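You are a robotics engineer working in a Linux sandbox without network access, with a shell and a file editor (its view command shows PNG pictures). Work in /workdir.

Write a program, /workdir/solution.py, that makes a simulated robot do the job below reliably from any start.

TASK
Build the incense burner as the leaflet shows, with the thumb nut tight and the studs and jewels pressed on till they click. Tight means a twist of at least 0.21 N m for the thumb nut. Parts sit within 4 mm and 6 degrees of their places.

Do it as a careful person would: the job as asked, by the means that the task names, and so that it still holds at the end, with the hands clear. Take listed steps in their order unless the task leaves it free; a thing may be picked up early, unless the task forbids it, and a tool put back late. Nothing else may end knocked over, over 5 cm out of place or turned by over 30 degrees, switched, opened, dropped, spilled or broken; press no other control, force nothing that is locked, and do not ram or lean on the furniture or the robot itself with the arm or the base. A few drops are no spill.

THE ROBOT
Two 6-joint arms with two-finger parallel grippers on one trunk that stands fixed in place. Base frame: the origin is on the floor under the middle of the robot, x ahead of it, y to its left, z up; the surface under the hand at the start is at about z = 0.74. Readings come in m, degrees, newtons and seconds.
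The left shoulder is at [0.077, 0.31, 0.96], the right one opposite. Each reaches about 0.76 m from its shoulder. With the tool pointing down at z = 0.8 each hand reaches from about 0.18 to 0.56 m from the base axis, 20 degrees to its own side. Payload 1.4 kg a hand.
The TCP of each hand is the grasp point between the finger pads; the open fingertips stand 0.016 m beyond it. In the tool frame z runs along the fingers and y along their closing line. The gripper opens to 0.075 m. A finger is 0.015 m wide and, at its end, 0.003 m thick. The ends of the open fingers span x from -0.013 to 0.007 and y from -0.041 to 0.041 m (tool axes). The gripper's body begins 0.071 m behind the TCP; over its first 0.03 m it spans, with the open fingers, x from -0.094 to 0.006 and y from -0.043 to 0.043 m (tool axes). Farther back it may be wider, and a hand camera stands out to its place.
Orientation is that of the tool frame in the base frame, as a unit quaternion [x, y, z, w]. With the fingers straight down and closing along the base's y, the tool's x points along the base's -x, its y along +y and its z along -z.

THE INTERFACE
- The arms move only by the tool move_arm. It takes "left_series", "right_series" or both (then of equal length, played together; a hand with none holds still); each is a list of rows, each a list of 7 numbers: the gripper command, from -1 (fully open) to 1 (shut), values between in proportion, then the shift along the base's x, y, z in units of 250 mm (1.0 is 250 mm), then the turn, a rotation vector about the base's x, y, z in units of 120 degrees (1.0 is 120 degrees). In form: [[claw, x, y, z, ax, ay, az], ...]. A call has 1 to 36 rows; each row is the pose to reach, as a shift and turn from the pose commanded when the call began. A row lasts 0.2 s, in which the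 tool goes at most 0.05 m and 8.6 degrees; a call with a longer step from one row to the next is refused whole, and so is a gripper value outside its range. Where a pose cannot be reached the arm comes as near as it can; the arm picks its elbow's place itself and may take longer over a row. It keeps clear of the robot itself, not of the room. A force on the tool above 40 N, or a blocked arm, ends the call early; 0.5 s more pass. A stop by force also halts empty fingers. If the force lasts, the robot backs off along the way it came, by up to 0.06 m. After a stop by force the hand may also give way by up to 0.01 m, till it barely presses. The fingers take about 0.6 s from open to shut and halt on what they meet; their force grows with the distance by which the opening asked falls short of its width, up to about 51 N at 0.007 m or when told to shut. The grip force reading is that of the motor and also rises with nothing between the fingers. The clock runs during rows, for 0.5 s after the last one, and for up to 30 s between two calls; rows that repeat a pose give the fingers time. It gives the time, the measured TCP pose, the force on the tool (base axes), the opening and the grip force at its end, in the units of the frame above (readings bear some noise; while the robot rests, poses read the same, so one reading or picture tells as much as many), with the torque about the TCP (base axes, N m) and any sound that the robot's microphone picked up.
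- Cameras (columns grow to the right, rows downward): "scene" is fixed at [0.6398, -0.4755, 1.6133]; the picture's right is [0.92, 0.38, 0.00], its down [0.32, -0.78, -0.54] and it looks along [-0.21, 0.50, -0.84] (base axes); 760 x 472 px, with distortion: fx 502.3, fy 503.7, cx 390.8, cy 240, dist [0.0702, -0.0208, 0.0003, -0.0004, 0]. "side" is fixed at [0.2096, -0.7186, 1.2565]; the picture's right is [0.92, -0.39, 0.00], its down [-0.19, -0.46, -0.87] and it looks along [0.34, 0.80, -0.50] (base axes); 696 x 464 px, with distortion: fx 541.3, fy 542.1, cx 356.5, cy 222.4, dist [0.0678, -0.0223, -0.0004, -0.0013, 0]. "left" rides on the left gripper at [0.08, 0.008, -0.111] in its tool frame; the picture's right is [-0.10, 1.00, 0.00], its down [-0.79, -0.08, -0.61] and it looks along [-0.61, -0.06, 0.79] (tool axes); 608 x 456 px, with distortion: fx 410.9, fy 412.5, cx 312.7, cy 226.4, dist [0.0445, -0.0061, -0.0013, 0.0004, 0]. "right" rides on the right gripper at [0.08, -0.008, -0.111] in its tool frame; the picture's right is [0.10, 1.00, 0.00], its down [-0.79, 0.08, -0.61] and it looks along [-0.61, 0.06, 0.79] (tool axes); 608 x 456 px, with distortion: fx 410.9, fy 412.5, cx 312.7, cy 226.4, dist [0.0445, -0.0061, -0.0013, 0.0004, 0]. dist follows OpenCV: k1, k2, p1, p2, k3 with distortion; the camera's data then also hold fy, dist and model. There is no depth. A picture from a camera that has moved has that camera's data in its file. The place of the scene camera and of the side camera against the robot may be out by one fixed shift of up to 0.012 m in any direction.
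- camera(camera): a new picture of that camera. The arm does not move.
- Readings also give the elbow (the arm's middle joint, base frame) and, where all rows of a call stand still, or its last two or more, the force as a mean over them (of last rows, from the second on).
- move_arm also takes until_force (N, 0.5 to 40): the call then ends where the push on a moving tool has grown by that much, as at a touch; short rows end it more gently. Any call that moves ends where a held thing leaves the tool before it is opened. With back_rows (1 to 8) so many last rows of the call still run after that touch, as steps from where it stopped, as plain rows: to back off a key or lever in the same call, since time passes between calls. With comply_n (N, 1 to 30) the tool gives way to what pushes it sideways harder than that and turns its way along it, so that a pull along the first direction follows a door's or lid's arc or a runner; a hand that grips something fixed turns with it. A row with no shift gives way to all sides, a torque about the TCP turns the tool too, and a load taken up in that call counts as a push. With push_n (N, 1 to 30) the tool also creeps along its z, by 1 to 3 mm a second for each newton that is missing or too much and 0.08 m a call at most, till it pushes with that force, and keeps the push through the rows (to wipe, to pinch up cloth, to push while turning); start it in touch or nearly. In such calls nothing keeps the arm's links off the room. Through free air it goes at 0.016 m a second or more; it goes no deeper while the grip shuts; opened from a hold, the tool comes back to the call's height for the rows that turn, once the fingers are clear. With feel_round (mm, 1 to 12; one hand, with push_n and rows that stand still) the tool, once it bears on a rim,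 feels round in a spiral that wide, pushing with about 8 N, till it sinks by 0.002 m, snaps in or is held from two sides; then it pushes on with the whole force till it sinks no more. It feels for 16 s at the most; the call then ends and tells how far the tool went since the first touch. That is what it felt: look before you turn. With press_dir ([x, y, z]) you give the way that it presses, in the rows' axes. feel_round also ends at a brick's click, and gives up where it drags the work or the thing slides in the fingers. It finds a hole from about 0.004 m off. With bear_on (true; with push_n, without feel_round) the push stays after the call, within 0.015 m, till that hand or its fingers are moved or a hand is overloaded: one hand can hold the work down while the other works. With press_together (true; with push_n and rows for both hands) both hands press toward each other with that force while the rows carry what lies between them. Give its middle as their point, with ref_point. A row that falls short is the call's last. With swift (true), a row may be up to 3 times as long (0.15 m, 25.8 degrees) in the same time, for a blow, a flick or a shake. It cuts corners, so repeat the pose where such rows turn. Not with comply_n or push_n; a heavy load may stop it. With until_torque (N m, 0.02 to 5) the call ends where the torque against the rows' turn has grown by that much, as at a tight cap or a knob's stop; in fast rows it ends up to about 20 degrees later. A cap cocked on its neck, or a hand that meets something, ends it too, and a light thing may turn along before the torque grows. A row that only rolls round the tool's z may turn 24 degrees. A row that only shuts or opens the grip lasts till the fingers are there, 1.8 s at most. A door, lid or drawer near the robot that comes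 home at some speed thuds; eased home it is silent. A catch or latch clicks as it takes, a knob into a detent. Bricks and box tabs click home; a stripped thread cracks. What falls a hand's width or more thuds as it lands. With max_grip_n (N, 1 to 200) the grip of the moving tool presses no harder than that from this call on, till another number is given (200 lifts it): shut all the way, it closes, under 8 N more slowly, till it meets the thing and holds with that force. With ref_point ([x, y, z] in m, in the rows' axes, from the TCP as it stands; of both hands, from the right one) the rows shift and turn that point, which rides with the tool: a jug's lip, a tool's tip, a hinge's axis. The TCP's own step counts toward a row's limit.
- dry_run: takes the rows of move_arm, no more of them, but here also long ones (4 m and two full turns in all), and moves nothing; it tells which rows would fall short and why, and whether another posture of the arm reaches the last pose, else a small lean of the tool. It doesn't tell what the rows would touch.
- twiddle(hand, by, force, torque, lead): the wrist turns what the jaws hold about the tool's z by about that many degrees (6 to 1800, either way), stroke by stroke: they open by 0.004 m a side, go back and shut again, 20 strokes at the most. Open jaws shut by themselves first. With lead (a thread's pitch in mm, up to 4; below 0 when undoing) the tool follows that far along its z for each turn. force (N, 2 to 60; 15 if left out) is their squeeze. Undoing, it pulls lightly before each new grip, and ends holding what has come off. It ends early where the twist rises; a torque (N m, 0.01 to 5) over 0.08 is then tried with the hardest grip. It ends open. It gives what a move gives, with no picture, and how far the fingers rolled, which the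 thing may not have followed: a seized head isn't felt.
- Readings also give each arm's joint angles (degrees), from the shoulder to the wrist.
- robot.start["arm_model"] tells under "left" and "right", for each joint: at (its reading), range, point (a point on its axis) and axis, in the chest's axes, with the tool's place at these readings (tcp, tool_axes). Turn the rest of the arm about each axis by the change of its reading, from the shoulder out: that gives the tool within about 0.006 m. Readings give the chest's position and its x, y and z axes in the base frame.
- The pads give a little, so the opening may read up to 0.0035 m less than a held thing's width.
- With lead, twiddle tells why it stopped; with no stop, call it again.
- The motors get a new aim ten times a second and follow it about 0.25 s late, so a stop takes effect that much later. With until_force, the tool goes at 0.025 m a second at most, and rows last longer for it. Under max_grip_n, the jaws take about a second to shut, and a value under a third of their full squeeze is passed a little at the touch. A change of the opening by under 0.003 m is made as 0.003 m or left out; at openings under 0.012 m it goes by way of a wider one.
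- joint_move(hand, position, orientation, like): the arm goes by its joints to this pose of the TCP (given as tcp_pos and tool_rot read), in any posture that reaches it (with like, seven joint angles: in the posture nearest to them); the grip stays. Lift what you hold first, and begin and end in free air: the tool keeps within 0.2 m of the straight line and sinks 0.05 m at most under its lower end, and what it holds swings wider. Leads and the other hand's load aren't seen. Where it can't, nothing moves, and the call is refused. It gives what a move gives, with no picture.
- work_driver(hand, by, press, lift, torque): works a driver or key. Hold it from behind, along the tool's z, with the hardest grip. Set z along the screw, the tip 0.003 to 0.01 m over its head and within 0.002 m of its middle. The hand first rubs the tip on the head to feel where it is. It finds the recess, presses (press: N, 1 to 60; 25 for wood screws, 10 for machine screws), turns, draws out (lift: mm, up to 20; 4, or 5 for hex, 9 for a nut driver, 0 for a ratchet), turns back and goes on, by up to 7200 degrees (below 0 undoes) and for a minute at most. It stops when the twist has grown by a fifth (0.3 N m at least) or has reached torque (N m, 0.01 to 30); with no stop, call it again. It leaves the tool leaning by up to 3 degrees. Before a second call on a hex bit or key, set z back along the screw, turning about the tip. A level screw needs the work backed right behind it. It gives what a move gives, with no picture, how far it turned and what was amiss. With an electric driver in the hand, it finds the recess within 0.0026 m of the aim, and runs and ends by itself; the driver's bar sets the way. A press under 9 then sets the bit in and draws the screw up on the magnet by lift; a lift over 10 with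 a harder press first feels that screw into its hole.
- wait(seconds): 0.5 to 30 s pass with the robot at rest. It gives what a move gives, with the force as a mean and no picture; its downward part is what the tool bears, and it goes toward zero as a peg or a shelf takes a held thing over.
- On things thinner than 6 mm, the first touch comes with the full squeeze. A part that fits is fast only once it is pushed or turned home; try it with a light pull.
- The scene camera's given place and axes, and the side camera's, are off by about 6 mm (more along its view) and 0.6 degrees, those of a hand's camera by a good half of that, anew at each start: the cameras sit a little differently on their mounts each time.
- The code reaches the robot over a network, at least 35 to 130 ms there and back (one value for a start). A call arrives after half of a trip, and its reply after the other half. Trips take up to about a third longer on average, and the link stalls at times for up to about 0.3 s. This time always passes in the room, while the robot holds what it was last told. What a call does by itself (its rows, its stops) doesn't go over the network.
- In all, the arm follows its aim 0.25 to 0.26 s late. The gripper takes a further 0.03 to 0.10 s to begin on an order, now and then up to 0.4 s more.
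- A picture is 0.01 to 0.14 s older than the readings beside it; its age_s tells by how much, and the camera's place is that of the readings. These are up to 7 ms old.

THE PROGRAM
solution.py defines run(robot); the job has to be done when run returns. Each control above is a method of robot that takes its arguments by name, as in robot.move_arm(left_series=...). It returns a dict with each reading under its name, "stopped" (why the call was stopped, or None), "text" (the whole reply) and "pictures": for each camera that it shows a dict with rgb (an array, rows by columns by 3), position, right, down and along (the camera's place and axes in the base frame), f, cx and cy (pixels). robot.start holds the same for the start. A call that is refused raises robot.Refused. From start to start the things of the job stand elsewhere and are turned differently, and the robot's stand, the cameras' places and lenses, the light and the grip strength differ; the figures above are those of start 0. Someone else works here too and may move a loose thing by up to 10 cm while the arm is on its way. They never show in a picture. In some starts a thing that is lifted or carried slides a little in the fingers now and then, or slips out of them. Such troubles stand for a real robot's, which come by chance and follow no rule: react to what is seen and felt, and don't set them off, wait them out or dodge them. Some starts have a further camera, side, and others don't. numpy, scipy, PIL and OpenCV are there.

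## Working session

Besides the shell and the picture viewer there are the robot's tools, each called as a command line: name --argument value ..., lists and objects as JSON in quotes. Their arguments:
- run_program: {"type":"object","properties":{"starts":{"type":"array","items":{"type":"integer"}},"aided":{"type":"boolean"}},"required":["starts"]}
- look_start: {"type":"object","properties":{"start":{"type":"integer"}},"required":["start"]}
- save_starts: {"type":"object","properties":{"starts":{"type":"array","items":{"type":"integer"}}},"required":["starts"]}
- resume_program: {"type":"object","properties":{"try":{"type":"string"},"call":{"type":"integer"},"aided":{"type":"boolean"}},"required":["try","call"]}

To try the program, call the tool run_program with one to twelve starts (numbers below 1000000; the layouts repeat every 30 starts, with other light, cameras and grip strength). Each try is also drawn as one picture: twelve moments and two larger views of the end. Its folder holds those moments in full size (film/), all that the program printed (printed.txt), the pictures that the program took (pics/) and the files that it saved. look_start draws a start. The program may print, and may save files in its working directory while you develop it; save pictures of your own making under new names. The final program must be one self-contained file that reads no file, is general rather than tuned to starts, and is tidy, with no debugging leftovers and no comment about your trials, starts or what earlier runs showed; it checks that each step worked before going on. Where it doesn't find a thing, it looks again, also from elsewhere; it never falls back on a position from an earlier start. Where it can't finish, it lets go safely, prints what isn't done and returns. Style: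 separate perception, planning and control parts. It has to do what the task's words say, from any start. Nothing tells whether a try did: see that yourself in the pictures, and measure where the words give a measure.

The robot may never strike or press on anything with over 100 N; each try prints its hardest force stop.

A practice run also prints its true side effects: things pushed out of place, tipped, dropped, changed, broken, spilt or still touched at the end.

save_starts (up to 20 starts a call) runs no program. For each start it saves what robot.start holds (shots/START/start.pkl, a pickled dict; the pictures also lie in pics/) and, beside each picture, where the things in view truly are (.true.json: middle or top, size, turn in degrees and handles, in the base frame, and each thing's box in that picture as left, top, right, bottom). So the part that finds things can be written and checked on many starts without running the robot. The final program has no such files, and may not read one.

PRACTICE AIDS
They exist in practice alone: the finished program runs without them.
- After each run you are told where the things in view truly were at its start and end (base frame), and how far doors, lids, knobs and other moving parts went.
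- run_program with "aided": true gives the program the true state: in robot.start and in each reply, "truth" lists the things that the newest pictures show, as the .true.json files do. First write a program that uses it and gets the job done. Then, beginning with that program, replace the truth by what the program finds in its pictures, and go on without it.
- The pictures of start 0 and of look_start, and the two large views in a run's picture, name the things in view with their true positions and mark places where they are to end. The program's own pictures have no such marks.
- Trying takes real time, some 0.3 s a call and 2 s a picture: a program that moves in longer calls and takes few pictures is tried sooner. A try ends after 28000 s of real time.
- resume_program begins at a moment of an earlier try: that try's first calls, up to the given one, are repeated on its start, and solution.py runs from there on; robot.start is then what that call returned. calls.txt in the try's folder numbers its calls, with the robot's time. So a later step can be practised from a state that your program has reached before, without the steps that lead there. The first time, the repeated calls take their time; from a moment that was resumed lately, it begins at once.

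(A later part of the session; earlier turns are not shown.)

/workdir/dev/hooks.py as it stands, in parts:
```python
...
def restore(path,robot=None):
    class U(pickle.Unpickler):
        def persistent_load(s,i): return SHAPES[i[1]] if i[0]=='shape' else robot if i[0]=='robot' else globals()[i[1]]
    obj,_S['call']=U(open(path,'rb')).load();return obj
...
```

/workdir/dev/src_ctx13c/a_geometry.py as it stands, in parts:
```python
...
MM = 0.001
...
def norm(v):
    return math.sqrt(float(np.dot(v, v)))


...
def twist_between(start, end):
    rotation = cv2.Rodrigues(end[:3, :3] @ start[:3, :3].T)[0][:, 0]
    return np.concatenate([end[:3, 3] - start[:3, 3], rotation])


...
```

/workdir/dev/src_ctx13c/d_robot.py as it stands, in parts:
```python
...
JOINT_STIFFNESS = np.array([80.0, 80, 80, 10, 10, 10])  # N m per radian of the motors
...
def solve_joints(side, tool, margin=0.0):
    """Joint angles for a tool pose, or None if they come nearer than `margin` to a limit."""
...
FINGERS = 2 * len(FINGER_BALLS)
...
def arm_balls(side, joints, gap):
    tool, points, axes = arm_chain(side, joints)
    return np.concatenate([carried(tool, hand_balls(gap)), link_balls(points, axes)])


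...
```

```bash
cd /workdir; cat > dev/t54.py <<'E'
import glob,sys,os,pickle
for f in sorted(glob.glob('/workdir/src/*.py')): exec(compile(open(f).read(),f,'exec'))
np.set_printoptions(precision=0,suppress=True,linewidth=200)
rows=[];n=0
for f in sorted(glob.glob('runs/0[3-9]*/moves.pkl')):
    if int(f[5:8])<40 or '040_start202' in f: continue
    try: M=pickle.load(open(f,'rb'))
    except Exception: continue
    for i,m in enumerate(M):
        s,a0,r0,aim,read,_,kind,F=m;F=np.array(F);n+=1
        t=twist_between(aim,read);e=norm(t[:3])
        if e>0.013 and t[2]>-0.6*e:
            ja,jr=solve_joints(s,aim,-30),solve_joints(s,read,-30)
            if ja is None or jr is None: continue
            dq=np.radians(jr-ja);ratio=F@t[:3]/(JOINT_STIFFNESS@dq**2)
            rows.append((e/MM,kind,ratio,f[5:17],i,s[0],read[:3,3]/MM,t[:3]/MM,F,round(F@t[:3]/e,1)))
print(n,len(rows))
import collections
for lo,hi in((13,16),(16,20),(20,25),(25,999)):
    print(lo,hi,collections.Counter((r[1],bool(r[-1]>3)) for r in rows if lo<=r[0]<hi))
for r in sorted(rows,key=lambda r:-r[0]):
    if r[-1]>2 and r[0]>17: print(r[1],round(r[2],2),*r[3:])
E
python dev/t54.py | cut -c1-200 | head -60
```

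```text
45595 652
13 16 Counter({('glide', False): 187, ('glide', True): 64, ('set_gap', False): 53, ('follow', False): 37, ('bear', False): 5, ('set_gap', True): 5, ('bear', True): 4, ('rub', True): 4, ('rub', False):
16 20 Counter({('glide', False): 79, ('set_gap', False): 42, ('glide', True): 41, ('set_gap', True): 8, ('follow', False): 5, ('bear', True): 4, ('rub', True): 3, ('bear', False): 2, ('rub', False): 2
20 25 Counter({('glide', True): 22, ('glide', False): 6, ('rub', True): 2, ('follow', False): 2, ('bear', True): 2, ('set_gap', False): 2, ('follow', True): 1})
25 999 Counter({('glide', True): 35, ('follow', False): 11, ('glide', False): 5, ('follow', True): 5, ('rub', True): 4, ('rub', False): 2, ('set_gap', False): 1})
glide 0.91 046_start250 352 l [ 487. -103.  884.] [ 63. -44. 210.] [-1. 13. 34.] 28.7
glide 0.6 054_start308 225 l [ 376. -230.  820.] [ 108. -103.  166.] [-2. 10. 29.] 15.9
glide 0.9 046_start250 351 l [ 488. -102.  885.] [ 51. -32. 190.] [ 1. 10. 28.] 25.7
glide 0.9 046_start250 350 l [ 488. -103.  893.] [ 35. -16. 161.] [ 2.  8. 23.] 22.0
follow 0.02 051_start258 114 l [ 619. -121.  845.] [123.  35. -95.] [ 3. -1. -1.] 2.8
glide 0.77 054_start308 224 l [ 363. -180.  835.] [ 73. -35. 115.] [-1.  8. 24.] 17.4
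glide 0.96 046_start250 349 l [492. -73. 893.] [ 20.  -4. 123.] [-2.  9. 20.] 18.5
glide 0.75 054_start308 223 l [ 362. -170.  837.] [ 52. -18.  85.] [-5. 12. 20.] 12.6
glide 0.95 046_start250 348 l [492. -71. 896.] [14. -0. 92.] [-1.  6. 14.] 13.8
follow 0.01 040_start201 435 l [454.  46. 954.] [88. 15. -1.] [ 3. -2. -0.] 2.4
glide 0.24 054_start271 72 r [393.  14. 885.] [44.  4. 62.] [ 3. -4.  8.] 7.6
follow 0.55 046_start248 361 r [690. -74. 878.] [22. 16. 64.] [-6. -1.  6.] 3.8
glide 0.52 054_start271 67 r [386.  14. 889.] [17. 12. 65.] [-2. -7. 14.] 11.2
glide 0.46 054_start271 57 r [384.  12. 892.] [10.  4. 63.] [-1. -7. 16.] 15.4
glide 0.67 054_start271 62 r [389.  12. 890.] [ 9.  2. 60.] [ 1. -8. 16.] 15.5
follow 0.02 046_start251 54 l [351.  96. 830.] [ -5. -53.  12.] [ 2. -3. -1.] 2.2
glide 0.13 054_start271 71 r [396.  13. 887.] [29.  6. 45.] [ 2. -2.  6.] 5.6
follow 0.6 054_start308 222 l [ 364. -170.  840.] [24. -9. 42.] [-1.  5.  7.] 4.5
follow 0.89 046_start250 347 l [492. -63. 898.] [ 6.  2. 47.] [-3.  4.  7.] 7.0
glide 0.37 054_start271 66 r [382.  13. 892.] [ 9.  8. 45.] [-0. -4.  6.] 5.6
glide 0.68 054_start287 490 l [ 376. -143.  821.] [ 12. -14.  39.] [-3.  5.  9.] 6.1
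glide 1.04 043_start223 535 l [377. -22. 910.] [ -1. -11.  41.] [-1. -1. 14.] 14.2
glide 0.9 051_start268 405 l [379.  24. 825.] [ 7.  0. 42.] [-2.  7. 17.] 16.2
rub 0.91 051_start268 406 l [379.  24. 825.] [ 7.  0. 42.] [ 0.  7. 17.] 16.4
glide 0.25 054_start271 56 r [376.  11. 895.] [ 3.  1. 43.] [-1. -4.  9.] 8.7
glide 0.3 046_start251 128 r [380.  23. 878.] [ 1. 16. 37.] [1. 2. 7.] 7.0
glide 0.55 054_start271 61 r [380.   8. 894.] [-2. -0. 40.] [-0. -4.  9.] 9.2
glide 0.82 043_start223 528 l [372. -20. 930.] [-9. -0. 38.] [-4.  2. 11.] 11.2
glide 0.84 051_start257 431 l [ 380. -151.  821.] [ 12. -16.  32.] [-2.  4.  8.] 4.5
glide 0.56 054_start287 488 l [ 375. -141.  821.] [ 11. -11.  32.] [-2.  4.  6.] 4.0
glide 1.19 043_start223 533 l [377. -22. 910.] [ -1. -12.  33.] [ 2. -3. 13.] 12.8
rub 0.54 054_start287 489 l [ 375. -141.  821.] [ 10. -10.  32.] [-3.  5.  7.] 3.7
rub 0.71 043_start223 534 l [377. -22. 910.] [ -1. -11.  33.] [-3.  2.  8.] 7.5
glide 1.09 043_start223 529 l [377. -22. 910.] [-6. -4. 33.] [-2. -1. 13.] 12.8
rub 0.98 051_start268 404 l [378.  24. 826.] [ 6.  0. 33.] [ 3.  5. 13.] 13.7
glide 0.89 051_start268 403 l [379.  24. 826.] [ 6.  0. 33.] [ 2.  3. 12.] 12.5
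follow 0.67 046_start248 393 l [338. 152. 863.] [30. -1. 12.] [3. 1. 3.] 3.4
glide 0.77 043_start223 530 l [377. -22. 910.] [-5. -7. 30.] [-6.  4.  8.] 7.8
glide 0.7 043_start225 429 l [368.  49. 818.] [15. -9. 24.] [-5.  4. 12.] 6.0
rub 0.59 051_start257 430 l [ 380. -152.  821.] [  9. -11.  25.] [-3.  4.  6.] 2.6
glide 1.05 043_start223 531 l [377. -22. 910.] [-3. -9. 27.] [-0. -1.  9.] 9.3
glide 1.05 043_start223 527 l [371. -20. 931.] [-7. -0. 28.] [-1. -1. 11.] 10.9
glide 0.5 051_start257 429 l [ 378. -148.  822.] [ 8. -8. 26.] [-5.  8.  7.] 2.8
follow 1.09 046_start248 398 l [670. 181. 836.] [-15.   4.  22.] [-13.   2.   9.] 15.0
glide 0.65 043_start223 532 l [377. -22. 910.] [ -1. -12.  24.] [-4.  0.  5.] 4.9
rub 0.59 054_start287 487 l [ 376. -141.  821.] [ 8. -8. 24.] [-3.  2.  5.] 2.8
glide 0.86 043_start231 165 l [331.  83. 801.] [-10.  -5.  23.] [-3.  5. 16.] 15.2
glide 0.7 054_start287 486 l [ 374. -140.  822.] [ 6. -6. 24.] [-2.  1.  5.] 4.0
glide 0.79 043_start227 466 l [ 380. -144.  822.] [ 7. -7. 24.] [-2.  4.  6.] 3.9
glide 1.22 043_start230 460 l [373. -36. 918.] [ 0. -2. 25.] [-1.  1. 10.] 10.4
glide 0.47 054_start274 221 l [410. -91. 760.] [-2. -3. 24.] [-3. -0.  5.] 5.3
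glide 0.31 040_start214 677 r [354. -78. 770.] [11.  7. 20.] [-3. -2.  6.] 3.2
rub 0.99 051_start268 402 l [379.  24. 827.] [ 5.  0. 23.] [ 3.  2. 10.] 10.5
glide 0.99 051_start268 401 l [379.  24. 827.] [ 5.  0. 23.] [ 4.  4. 11.] 11.7
glide 0.61 046_start253 722 r [354. -36. 981.] [ 3. -2. 23.] [1. 1. 7.] 7.2
```

```bash
cd /workdir; cat src/m_fitting.py | sed -n 1,175p
```

```text
# =============================================================================
# Control: fitting a part on its seat
# =============================================================================


class Fitting:
    """Sets a held part on its seat: aims by eye, feels for the way in, and lowers it."""

    ATTEMPTS = 7
    TRIES_PER_GRIP = 1
    AIM = 0.6 * MM
    rest_height = 0.0

    def __init__(self, skills, side, seat, setting):
        self.skills, self.side, self.seat, self.setting = skills, side, seat, setting
        self.world, self.arms = skills.world, skills.arms
        self.load = skills.loads[side]
        self.thing = self.load.thing

    def tool_at(self, height, beside=(0, 0)):
        return self.seat.pose @ shift(*beside, height) @ self.setting.spin @ self.load.grasp.tool

    @property
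    def height(self):
        return self.seat.error(self.thing)[2]

    def look(self):
        return self.world.track(self.skills.confirm_foot(self.side), self.thing)

    def hover(self, above_gate, tolerance, beside=(0, 0)):
        self.arms.settle(self.side, self.tool_at(self.seat.gate + above_gate, beside), self.seat.away, tolerance, 1.8 * MM)

    def sink(self, depth):
        self.arms.glide(self.side, moved(self.arms.aim[self.side], -self.seat.away * depth), 4)
        self.world.touched(self.side)

    def touch_down(self):
        self.sink(9 * MM)

    def bear_down(self):
        self.sink(9 * MM)

    def lift_off(self):
        self.sink(-18 * MM)

    def rub(self, width, rows=24):
        """Swings the aim across the seat's axis, ever wider and in ever new directions."""
        aim, first = self.arms.aim[self.side], self.skills.planner.random.uniform(0, 360)
        swings = [(self.seat.pose @ turn_z(first + 17 * row))[:3, 0] * width * (0.4 + 0.6 * row / rows)
                  * math.sin(row * math.pi / 2) for row in range(1, rows + 1)]
        self.arms.send(self.side, [moved(aim, swing) for swing in swings])

    def bears_on_gate(self):
        """Books that the part rests beside its way in, which tells how deep it lies in the fingers."""
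        self.world.doubt_hold(self.thing)
        self.world.rests_at(self.thing, self.seat.base, self.seat.local @ shift(z=self.seat.gate))

    def is_in(self):
        return self.height < self.seat.gate - min(5 * MM, 0.3 * self.seat.gate)

    def enter(self):
        """Tries where the way in is seen, and then round about that place."""
        for attempt in range(self.ATTEMPTS):
            self.hover(5 * MM, 2.5 * MM)
            self.look()
            self.hover(3 * MM, self.AIM, turn_z(144 * attempt)[:2, 0] * 1.3 * MM * (attempt > 1))
            self.touch_down()
            if not self.is_in():
                self.rub((4 + attempt % 3) * MM)
            self.bear_down()
            self.look()
            if self.is_in():
                return
            self.bears_on_gate()
            self.lift_off()
        raise Setback(f'the {self.thing.name} does not find its way in')

    def drive_home(self):
        if self.height > 12 * MM:
            self.arms.nudge(self.side, self.tool_at(6 * MM))
            self.world.touched(self.side)
            self.look()
        for attempt in range(4):
            if self.height > 0.8 * MM:
                self.arms.nudge(self.side, self.tool_at(-3 * MM))
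                self.world.touched(self.side)
                self.look()
            if self.height < (2.5 + attempt) * MM:
                return
            self.rub(4 * MM, 12)
        raise Setback(f'the {self.thing.name} does not go down')

    def book_rest(self):
        """Takes the part to have dropped square onto its seat from where it was let go."""
        seat, thing = self.seat, self.thing
        error = seat.error(thing)
        x, y = np.clip(error[:2], -seat.play, seat.play)
        rest = thing.shape.alike(seat.local @ shift(x, y, self.rest_height) @ turn_z(math.degrees(error[5])), thing.local)
        across = min(0.7 * seat.play / MM, 2.2)
        sigmas = spread([across, across, 0.4 + 0.25 * self.rest_height / MM], [0.4, 0.4, 2.5])
        self.world.belief.reset(thing, seat.base, rest, np.diag(sigmas ** 2))

    def run(self):
        self.skills.park(OTHER[self.side])
        self.skills.come_to(self.side, self.setting.tool, self.setting.lift, self.load.grasp.opened(8 * MM))
        self.look()
        self.load.tries += 1
        self.enter()
        self.drive_home()
        self.skills.let_go(self.side, self.seat.base)
        self.book_rest()
        self.world.touched(self.side)
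        self.skills.back_off(self.side)
        self.skills.inspect(self.side, self.thing)


class Placing(Fitting):
    """For parts that lie loose in their seats: centres them by eye just over it, and lets go without pressing."""

    def enter(self):
        self.hover(5 * MM, 2 * MM)
        self.look()

    def drive_home(self):
        for _ in range(3):
            self.arms.settle(self.side, self.tool_at(2 * MM), UP, self.AIM, 1.2 * MM)
            self.look()
            if self.height < 4 * MM and norm(self.seat.error(self.thing)[:2]) < 1.2 * MM:
                self.skills.open_up(self.side)
                return
        self.world.touched(self.side)
        raise Setback(f'the {self.thing.name} does not get to the middle of its seat')


class FineFitting(Fitting):
    """For small parts, which are brought down with a measured push."""

    LEAST_DEPTH = 1.7 * MM

    @property
    def aside(self):
        return norm(self.seat.error(self.thing)[:2])

    def bear(self, force, rise=0.0):
        self.arms.bear(self.side, self.seat.push(force), moved(self.arms.aim[self.side], self.seat.away * rise))
        self.world.touched(self.side)

    def touch_down(self):
        self.sink(8 * MM)
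        self.bear(3, 4 * MM)

    def bear_down(self):
        self.bear(7, -2 * MM)

    def lift_off(self):
        self.bear(0)
        self.sink(-9 * MM)

    def is_in(self):
        return -3 * MM < self.height < self.seat.gate - self.LEAST_DEPTH and self.aside < 5.5 * MM

    def bears_on_gate(self):
        if self.aside < 8.5 * MM and abs(self.height - self.seat.gate) < 5 * MM:
            super().bears_on_gate()

    def feel_depth(self):
        """Touches down beside the way in, to learn how deep the part lies in the fingers."""
        self.hover(3 * MM, 1.2 * MM, (0, -5.5 * MM))
        self.touch_down()
        self.look()
        if abs(self.height - self.seat.gate) > 5 * MM:
            raise Setback(f'the {self.thing.name} has shifted in the fingers')
        self.bears_on_gate()
        self.lift_off()
```

```bash
cd /workdir; cat > dev/t55.py <<'E'
import glob,sys,os,pickle,json
run=os.path.abspath(sys.argv[1]);os.chdir('/tmp/mock/r')
for f in sorted(glob.glob('/workdir/src/*.py'))+['/workdir/dev/hooks.py']: exec(compile(open(f).read(),f,'exec'))
np.set_printoptions(precision=0,suppress=True,linewidth=200)
M=pickle.load(open(run+'/moves.pkl','rb'))
for p in sorted(glob.glob(run+'/cp/*')):
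    job=restore(p)[0];r=job.planner.room
    print(os.path.basename(p),{k:np.round(v,2).tolist() for k,v in vars(r).items()},job.world.foot.pose[:3,3]/MM)
for k in map(int,sys.argv[2:]):
    s,_,_,aim,read,rows,kind,F=M[k]
    for pose in aim,read:
        j=solve_joints(s,pose,-30);b=arm_balls(s,j,.075);i=np.argmax(b[:,0]+b[:,3]-(b[:,2]-.74)*math.tan(math.radians(28)))
        print(k,j,'tool z',pose[:3,2]*100,'front ball',i-FINGERS,b[i]/MM,'lowest',(b[:,2]-b[:,3]).min()/MM, 'cam',b[FINGERS+24]/MM)
E
python dev/t55.py runs/054_start278 423 472; ls shots/8/ shots/8/pics 2>/dev/null; python - <<'E'
import json,glob
for f in glob.glob('/workdir/shots/8/pics/*scene.true.json'):
    d=json.load(open(f))
    for t in (d if isinstance(d,list) else d.get('things',d)): print(str(t)[:150])
E
```

```text
shots/8/:
pics
start.pkl

shots/8/pics:
000_left.json
000_left.png
000_left.true.json
000_right.json
000_right.png
000_right.true.json
000_scene.json
000_scene.png
000_scene.true.json
000_side.json
000_side.png
000_side.true.json
{'name': 'burner foot', 'centre': [0.481, 0.083, 0.822], 'size': [0.144, 0.144, 0.164], 'yaw': -5.0, 'tilt': 0, 'foot_top_z': [0.74, 0.904], 'box': [3
{'name': 'brass band', 'centre': [0.348, 0.294, 0.745], 'size': [0.038, 0.036, 0.01], 'yaw': 11.0, 'tilt': 0, 'foot_top_z': [0.74, 0.75], 'box': [404,
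{'name': 'turned bead', 'centre': [0.219, 0.284, 0.756], 'size': [0.048, 0.046, 0.032], 'yaw': -17.0, 'tilt': 0, 'foot_top_z': [0.74, 0.772], 'box': [
{'name': 'brass band', 'centre': [0.432, 0.377, 0.745], 'size': [0.038, 0.036, 0.01], 'yaw': 82.0, 'tilt': 0, 'foot_top_z': [0.74, 0.75], 'box': [445,
{'name': 'flared neck', 'centre': [0.608, 0.402, 0.752], 'size': [0.056, 0.053, 0.024], 'yaw': -74.0, 'tilt': 0, 'foot_top_z': [0.74, 0.764], 'box': [
{'name': 'square capital', 'centre': [0.449, 0.244, 0.753], 'size': [0.084, 0.084, 0.026], 'yaw': -67.0, 'tilt': 0, 'foot_top_z': [0.74, 0.766], 'box'
{'name': 'thick washer', 'centre': [0.352, 0.192, 0.743], 'size': [0.026, 0.025, 0.006], 'yaw': -64.0, 'tilt': 0, 'foot_top_z': [0.74, 0.746], 'box': 
{'name': 'burner body', 'centre': [0.421, -0.163, 0.79], 'size': [0.087, 0.087, 0.1], 'yaw': 2.0, 'tilt': 0, 'foot_top_z': [0.74, 0.84], 'box': [317, 
{'name': 'brass liner', 'centre': [0.6, -0.293, 0.758], 'size': [0.088, 0.088, 0.036], 'yaw': -112.0, 'tilt': 0, 'foot_top_z': [0.74, 0.776], 'box': [
{'name': 'iron grate', 'centre': [0.229, -0.252, 0.75], 'size': [0.042, 0.042, 0.021], 'yaw': 27.0, 'tilt': 0, 'foot_top_z': [0.74, 0.761], 'box': [24
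{'name': 'pierced lid', 'centre': [0.436, -0.272, 0.766], 'size': [0.061, 0.061, 0.053], 'yaw': -50.0, 'tilt': 0, 'foot_top_z': [0.74, 0.793], 'box': 
{'name': 'thumb nut', 'centre': [0.607, 0.32, 0.747], 'size': [0.029, 0.029, 0.015], 'yaw': -87.0, 'tilt': 0, 'foot_top_z': [0.74, 0.755], 'box': [502
{'name': 'brass corner stud', 'centre': [0.213, 0.023, 0.749], 'size': [0.014, 0.014, 0.022], 'yaw': 106.0, 'tilt': 145, 'foot_top_z': [0.735, 0.764]}
{'name': 'red jewel', 'centre': [0.223, 0.398, 0.746], 'size': [0.016, 0.015, 0.012], 'yaw': 16.0, 'tilt': 0, 'foot_top_z': [0.74, 0.752]}
{'name': 'brass corner stud', 'centre': [0.352, -0.163, 0.747], 'size': [0.014, 0.014, 0.022], 'yaw': -19.0, 'tilt': 92, 'foot_top_z': [0.738, 0.755]}
{'name': 'red jewel', 'centre': [0.256, 0.08, 0.746], 'size': [0.016, 0.015, 0.012], 'yaw': -177.0, 'tilt': 0, 'foot_top_z': [0.74, 0.752]}Traceback (most recent call last):
  File "/workdir/dev/t55.py", line 5, in <module>
    M=pickle.load(open(run+'/moves.pkl','rb'))
                       ~~~^~~~~~~~~~~~~
TypeError: unsupported operand type(s) for +: 'function' and 'str'
```

View /workdir/runs/054_start278/film.png

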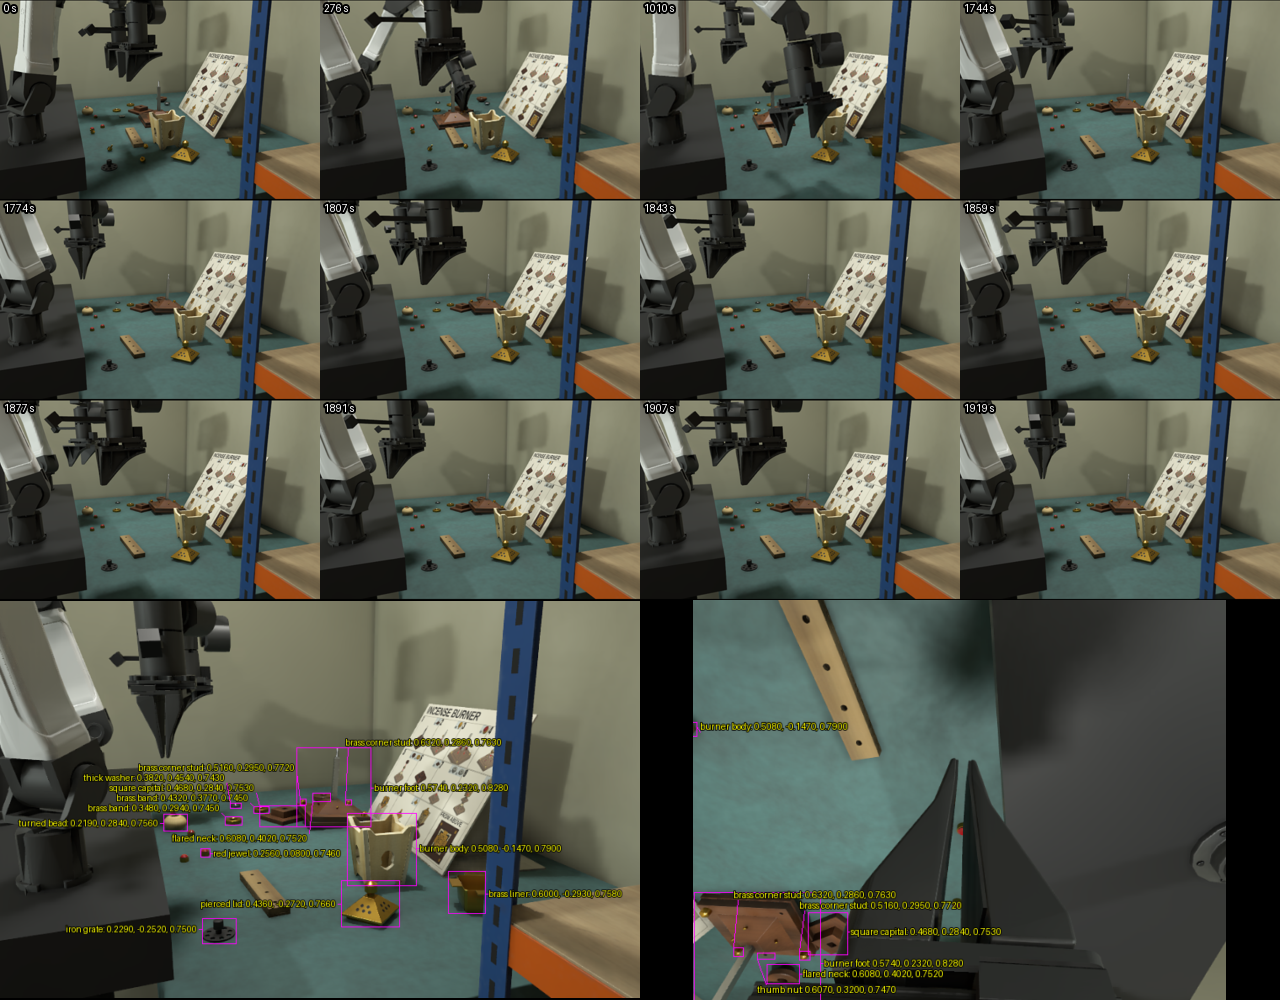

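```bash
cd /workdir; sed -i 's/^run=os/RUN=os/; s/open(run+/open(RUN+/; s/glob.glob(run+/glob.glob(RUN+/' dev/t55.py; python dev/t55.py runs/054_start278 423 472 | cut -c1-220; awk -F'[][]' '$2>=355 && $2<=850' runs/054_start278/log.txt | grep "foot" | cut -c1-120 | head -30; sed -n 150,373p src/h_world.py
```

```text
0037_stud_t82.2.pkl {'near': 0.16, 'right': -0.47, 'left': 0.61, 'front': 0.66, 'leaflet': [-0.17, 0.29]} [480.  87. 740.]
0081_stud_t144.3.pkl {'near': 0.16, 'right': -0.47, 'left': 0.61, 'front': 0.66, 'leaflet': [-0.17, 0.29]} [377. 102. 740.]
0165_stud_t284.3.pkl {'near': 0.16, 'right': -0.47, 'left': 0.61, 'front': 0.66, 'leaflet': [-0.17, 0.29]} [377. 102. 740.]
0221_stud_t371.1.pkl {'near': 0.16, 'right': -0.47, 'left': 0.61, 'front': 0.66, 'leaflet': [-0.17, 0.29]} [378. 103. 740.]
0255_stud_t426.4.pkl {'near': 0.16, 'right': -0.47, 'left': 0.61, 'front': 0.66, 'leaflet': [-0.17, 0.29]} [377. 102. 740.]
0321_stud_t534.0.pkl {'near': 0.16, 'right': -0.47, 'left': 0.61, 'front': 0.66, 'leaflet': [-0.17, 0.29]} [377. 103. 740.]
0355_stud_t587.6.pkl {'near': 0.16, 'right': -0.47, 'left': 0.61, 'front': 0.66, 'leaflet': [-0.17, 0.29]} [376. 103. 740.]
0450_stud_t800.2.pkl {'near': 0.15, 'right': -0.47, 'left': 0.62, 'front': 0.66, 'leaflet': [-0.17, 0.29]} [376. 103. 740.]
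0550_stud_t1022.3.pkl {'near': 0.15, 'right': -0.47, 'left': 0.62, 'front': 0.66, 'leaflet': [-0.16, 0.28]} [377. 104. 740.]
0557_stud_t1039.3.pkl {'near': 0.15, 'right': -0.47, 'left': 0.62, 'front': 0.66, 'leaflet': [-0.16, 0.28]} [377. 104. 740.]
0658_stud_t1277.8.pkl {'near': 0.15, 'right': -0.47, 'left': 0.62, 'front': 0.83, 'leaflet': [-0.47, 0.62]} [377. 104. 740.]
0755_stud_t1493.3.pkl {'near': 0.15, 'right': -0.47, 'left': 0.62, 'front': 0.83, 'leaflet': [-0.47, 0.62]} [373.  55. 740.]
1071_end_t1918.5.pkl {'near': 0.15, 'right': -0.47, 'left': 0.62, 'front': 0.83, 'leaflet': [-0.47, 0.62]} [372.  55. 740.]
423 [-15.  62.  58.  15.  -0.  -1.] tool z [ 68. -19. -71.] front ball -91 [695. 171. 808.   1.] lowest 799.6207687140472 cam [530. 173. 841.  28.]
423 [-14.  59.  58.  16.   0.  -1.] tool z [ 70. -17. -69.] front ball -91 [698. 178. 830.   1.] lowest 821.6881532343217 cam [533. 177. 858.  28.]
472 [-15.  62.  57.  16.  -0.  -1.] tool z [ 68. -18. -71.] front ball -91 [697. 173. 807.   1.] lowest 798.3969888419433 cam [532. 175. 839.  28.]
472 [-15.  61.  59.  18.  -0.  -2.] tool z [ 65. -17. -75.] front ball -91 [683. 177. 800.   1.] lowest 792.4098665095485 cam [520. 176. 842.  28.]
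[355]     fit left foot None
[355]     fit left foot None
[453]     fit left foot None
[453]     fit left foot None
[456]     fit left foot n391 sup 0.68 surprise 1.6 [0.9 0.8 0.5 0.  0.1 0. ]
[456]     fit left foot n391 sup 0.68 surprise 1.0 [0.9 0.8 0.4 0.  0.1 0.1]
[459]     fit left foot None
[459]     fit left foot None
[461]     fit left foot None
[461]     fit left foot None
[463]     fit left foot None
[463]     fit left foot None
[465]     fit left foot None
[465]     fit left foot None
[467]     fit left foot None
[467]     fit left foot None
[469]     fit left foot None
[469]     fit left foot None
[471]     fit left foot None
[471]     fit left foot None
[474]     fit left foot None
[474]     fit left foot None
[477]     fit left foot None
[477]     fit left foot None
[479]     fit left foot None
[479]     fit left foot None
[482]     fit left foot n190 sup 0.66 surprise 2.0 [ 0.1  0.4 -1.   0.1 -0.   0.2]
[482]     fit left foot n190 sup 0.66 surprise 1.0 [-0.   0.9 -0.6  0.1 -0.1  0.3]
[486]     fit right foot None
[486]     fit right foot None
            self.belief.loosen(thing, slack)
            self.accept(picture, thing, fit)
        return seen

    def recognise(self, picture, thing):
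        """Tracks a large, well-attested part; where the search is wide, a few edges could be any part's."""
        _, covariance = self.belief.expect(thing, self.cameras[picture.name])
        wide = np.trace(covariance[:3, :3]) > (12 * MM) ** 2
        return thing.evidence > 5 and thing.shape.size > 0.03 and self.track(picture, thing, 18 * wide)

    def holds(self, picture, thing):
        """Tracks a held thing; false only where the picture plainly shows that it is not in the fingers."""
        if self.track(picture, thing):
            return True
        fit = self.fit(picture, thing, *self._upsets(thing))
        return fit is not None and fit.merit > 0.3

    def track_foot(self, picture):
        """From afar, a few edges that show past an arm are not trusted."""
        return any([self.track(picture, thing, 0 if picture.name in SIDES else 12) for thing in self.landmarks()])

    def rests_at(self, thing, base, plane):
        """Takes in that a thing's origin lies in the xy plane of a pose on another thing."""
        self.belief.observe(thing, base, plane, np.pad(np.outer(plane[:3, 2], plane[:3, 2]), (0, 3)) / (0.2 * MM) ** 2)

    def table_view(self, picture):
        camera = self.cameras[picture.name].pose
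        blocked = np.zeros((picture.height, picture.width), np.uint8)
        for *centre, radius in carried(inverse(camera), self._other_arms(picture)):
            if centre[2] > 0.6 * norm(centre):
                pixel = picture.project(np.array(centre))
                cv2.circle(blocked, (int(pixel[0]), int(pixel[1])), int(picture.focal[0] * radius / centre[2] + 3), 1, -1)
        return TableView(picture, camera, blocked > 0)

    def tilts(self, name):
        return USUAL_TILTS.get(name, (0,)) + (FALLEN_TILTS.get(name, ()) if name in self.fallen else ())

    def _examine(self, picture, view, shape, proposed, through):
        """Fits a proposal's outline, that of a tilted part in its likeliest lies; gives the score and the fit."""
        camera, found = self.cameras[picture.name], [(0.0, 0.0, None)]
        lies = view.likely_lies(shape, self.tilts(shape.name), through) if is_tilted(proposed) else [(1, proposed, through)]
        for rating, rest, ray in lies:
            trial = Thing(shape, moved(rest, view.places(shape, rest, ray)))
            self.belief.add(trial, lying_spread(shape, rest, 100, 15 if shape.size < 0.02 else 7))
            pose, covariance = self.belief.expect(trial, camera)
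            self.belief.remove(trial)
            information = np.linalg.inv(covariance + self.MODEL_ERROR)
            information[:3, :3] += (np.eye(3) - np.outer(ray, ray)) / (shape.radius / 9 + 1 * MM) ** 2
            others = [other for other in self.things if norm(other.middle - trial.middle) > 0.8 * other.shape.size + 0.01]
            fit = fit_outline(picture, self._outline_source(picture, shape, others), pose, np.linalg.inv(information), 2)
            score = view.score(shape, fit) * rating ** 2
            odds = 1.4 if shape.name not in self.fallen and abs(tilt_off(shape.name, rest)) < 5 else 1.0
            found.append((score * odds, score, fit))
        return max(found, key=lambda entry: entry[0])[1:]

    def lies_otherwise(self, picture, thing):
        """Whether a near picture shows a part lying another way round than was thought; if so, that is booked."""
        shape, tilted = thing.shape, is_tilted(thing.pose)
        if not tilted and 180 not in self.tilts(thing.name):
            return False
        view = self.table_view(picture)
        ray = unit(apply(inverse(view.camera) @ thing.pose, shape.bulk.mean(0)))
        rival = thing.pose if tilted else resting(shape, 180 * (thing.pose[2, 2] > 0), heading(thing.pose[:3, 0]))
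        (score, fit), present = self._examine(picture, view, shape, rival, ray), self.fit(picture, thing)
        if not fit or not present or angle_between((view.camera @ fit.pose)[:3, 2], thing.pose[:3, 2]) < 20:
            return False
        if tilted:
            better = score > max(self.LEAST_MERIT, 1.25 * view.score(shape, present))
        else:
            better = score > 0.2 and fit.merit > max(self.LEAST_MERIT, present.merit * present.count / fit.count)
        if better:
            self.lay(thing, view.camera @ fit.pose, 10, 20)
            self.accept(picture, thing, fit)
        return better

    def _enter(self, picture, shape, score, fit):
        """Books a recognised part, as a known one if one lies there."""
        camera = self.cameras[picture.name]
        pose, look = camera.pose @ fit.pose, picture.focal[0] * shape.radius / norm(fit.pose[:3, 3])
        for thing in self.candidates:
            if thing.shape is shape and self.is_loose(thing):
                expected, covariance = self.belief.expect(thing, camera)
                away = twist_between(expected, shape.alike(fit.pose, expected))
                if norm(away[:3]) < 3 * math.sqrt(np.trace(covariance[:3, :3])) + shape.radius + 5 * MM:
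                    break
        else:
            thing = self.belief.add(Thing(shape, pose), lying_spread(shape, pose, 50, 20))
            self.candidates.append(thing)
            away, covariance = np.zeros(6), 0
        agrees = away @ np.linalg.solve(covariance + np.diag(spread(1.5, 2) ** 2), away) < 25
        if not thing.evidence or (not agrees and look > 0.7 * thing.closest_look):
            self.lay(thing, pose, 50, 20)
            agrees = True
        if agrees:
            self.accept(picture, thing, fit)
        thing.evidence += score ** 3 * min(look, 25)
        thing.closest_look = max(thing.closest_look, look)

    def lay(self, thing, pose, shift_mm, turn_deg):
        """Takes a thing to lie on the table, in the resting pose that is nearest to `pose`."""
        shape, tilt = thing.shape, angle_between(pose[:3, 2], UP)
        tilt = min(USUAL_TILTS.get(shape.name, (0,)) + FALLEN_TILTS.get(shape.name, ()), key=lambda t: abs(t - tilt))
        rest = resting(shape, tilt, heading(pose[:3, 0] if tilt in (0, 180) else pose[:3, 2]))
        rest = shape.alike(moved(rest, apply(pose, shape.centre) * [1, 1, 0]), pose)
        self.belief.reset(thing, None, rest, lying_spread(shape, rest, shift_mm, turn_deg))

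    def seize(self, thing, hand, tool):
        """Takes a thing to be held: the pads centre it and square it up. `tool` is the grasp in its frame."""
        self.belief.attach(thing, hand)
        pad = shift(*PAD)
        squared = np.array([0, 1, 0, 1, 0, 1])
        error = twist_between(pad, thing.local @ tool @ pad) * squared
        pose = pad @ inverse(twisted(pad, error)) @ thing.local
        self.belief.loosen(thing, self.slack(thing, spread([0.4, 5, 0.4], [6, 1.2, 6])))
        to_pad = lever(PAD - thing.local[:3, 3])
        self.belief.observe(thing, hand, pose, to_pad.T @ np.diag(squared / spread(0.2, 1) ** 2) @ to_pad)

    def doubt_hold(self, thing):
        """Allows for a held thing lying nearer to its hand's camera, or farther from it, than was thought."""
        sight = np.append(unit((thing.local - self.cameras[thing.parent.side].local)[:3, 3]), np.zeros(3))
        give = self.slack(thing, spread([0.6, 0.1, 0.6], [0.5, 1.5, 0.5]))
        self.belief.loosen(thing, np.outer(sight, sight) * (2 * MM) ** 2 + give)

    @staticmethod
    def slack(thing, sigmas):
        """Covariance of a held thing that may shift and turn about the pads."""
        from_pad = lever(thing.local[:3, 3] - PAD)
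        return from_pad @ np.diag(sigmas ** 2) @ from_pad.T

    def _choose_things(self):
        """Keeps the best-attested candidates that neither overlap nor exceed the kit's counts."""
        self.things = []
        for thing in sorted(self.candidates, key=lambda t: (self.is_loose(t), -t.evidence)):
            overlaps = self.is_loose(thing) and any(
                other.parent is None and norm((other.middle - thing.middle)[:2])
                < 0.7 * (min(other.shape.high[:2]) + min(thing.shape.high[:2])) for other in self.things)
            if not overlaps and len(self.named(thing.name)) < COUNTS[thing.name]:
                self.things.append(thing)

    def forget(self, thing):
        self.candidates.remove(thing)
        self.belief.remove(thing)
        self._choose_things()

    def drop_vanished(self, view):
        """Forgets loose things in whose place the picture shows bare table."""
        for thing in list(filter(self.is_loose, self.candidates)):
            _, covariance = self.belief.expect(thing, self.cameras[view.picture.name])
            certain = np.trace(covariance[:3, :3]) < (0.7 * thing.shape.radius) ** 2
            if certain and view.bare((apply(thing.pose, thing.shape.cloud) * 3 + thing.middle) / 4).mean() > 0.9:
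                self.forget(thing)

    def detect(self, picture):
        """Finds the parts that lie on the table; a kind that has fallen may lie any way up."""
        known = [thing for thing in self.things if not self.is_loose(thing) or self.recognise(picture, thing)]
        view, camera = self.table_view(picture), self.cameras[picture.name]
        unexplained = view.open.copy()
        for thing in known:
            if apply(inverse(view.camera), thing.middle)[2] > thing.shape.size:
                view.cover(thing.shape, thing.pose)
        proposals = [(shape, rest, ray) for name, shape in SHAPES.items() for tilt in self.tilts(name)
                     for rest, ray in view.proposals(shape, tilt, COUNTS[name] + 2)
                     if sum(not self.is_loose(t) for t in self.named(name)) < COUNTS[name]]
        while proposals:
            poses = [moved(rest, view.places(shape, rest, ray)) for shape, rest, ray in proposals]
            colours = np.array([view.colour_score(p[0], pose) for p, pose in zip(proposals, poses)])
            first = np.argmax((colours > 0.35) * (colours + 4 * np.array([p[0].radius for p in proposals])))
            if colours[first] <= 0.35:
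                break
            shape, _, ray = proposals[first]
            cone = 0.7 * shape.radius / norm(poses[first][:3, 3] - view.camera[:3, 3])
            rivals = [i for i, p in enumerate(proposals) if norm(p[2] - ray) < cone and colours[i] > 0.72 * colours[first]]
            (score, fit), shape = max(((self._examine(picture, view, *proposals[i]), proposals[i][0]) for i in rivals),
                                      key=lambda entry: entry[0][0])
            proposals = [p for i, p in enumerate(proposals) if i not in rivals and colours[i] > 0.2]
            if score > self.LEAST_MERIT:
                view.cover(shape, view.camera @ fit.pose)
                self._enter(picture, shape, score, fit)
                self._choose_things()
                view.camera = camera.pose
        view.open = unexplained
        self.drop_vanished(view)

    def shows_on(self, picture, seat):
        """Whether a picture shows a part on a seat that was thought empty; if so, that is booked."""
        thing = Thing(SHAPES[seat.name], seat.local)
        thing.parent = seat.base
        self.candidates.append(self.belief.add(thing, np.diag(spread(1, [0.5, 0.5, 2]) ** 2)))
        fit = self.fit(picture, thing)
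        if fit and fit.count > 50 and fit.merit > 0.57:
            self.accept(picture, thing, fit)
            self._choose_things()
        else:
            self.forget(thing)
        return thing in self.things

    def find_foot(self, picture):
        """Looks round its last place for the foot, which may bear parts by now; tells whether it was found."""
        foot, view, last = self.foot, self.table_view(picture), self.foot.pose
        found = []
        for rest, ray in view.proposals(foot.shape, 0, 3):
            foot.local = foot.shape.alike(moved(rest, view.places(foot.shape, rest, ray)), last)
            fit = self.fit(picture, foot, sliding(10, 7)) if norm((foot.pose - last)[:3, 3]) < 0.2 else None
            if fit and fit.merit > 0.55 and fit.count > 100 and view.colour_score(foot.shape, view.camera @ fit.pose) > 0.3:
                found.append((fit, foot.pose))
        foot.local = last
        if found:
            fit, pose = max(found, key=lambda entry: entry[0].merit)
            self.lay(foot, pose, 12, 7)
            self.accept(picture, foot, fit)
        return bool(found)

    def map_table(self, picture):
        self.seen_bare += self.table_view(picture).bare(self.cells)

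    def table_top(self):
        """Which cells were seen bare or with a part on them."""
        top = self.seen_bare > 0
        for thing in self.things:
            if thing.evidence > 4:
                top |= np.linalg.norm(self.cells[..., :2] - thing.middle[:2], axis=-1) < thing.shape.radius
        return top
```

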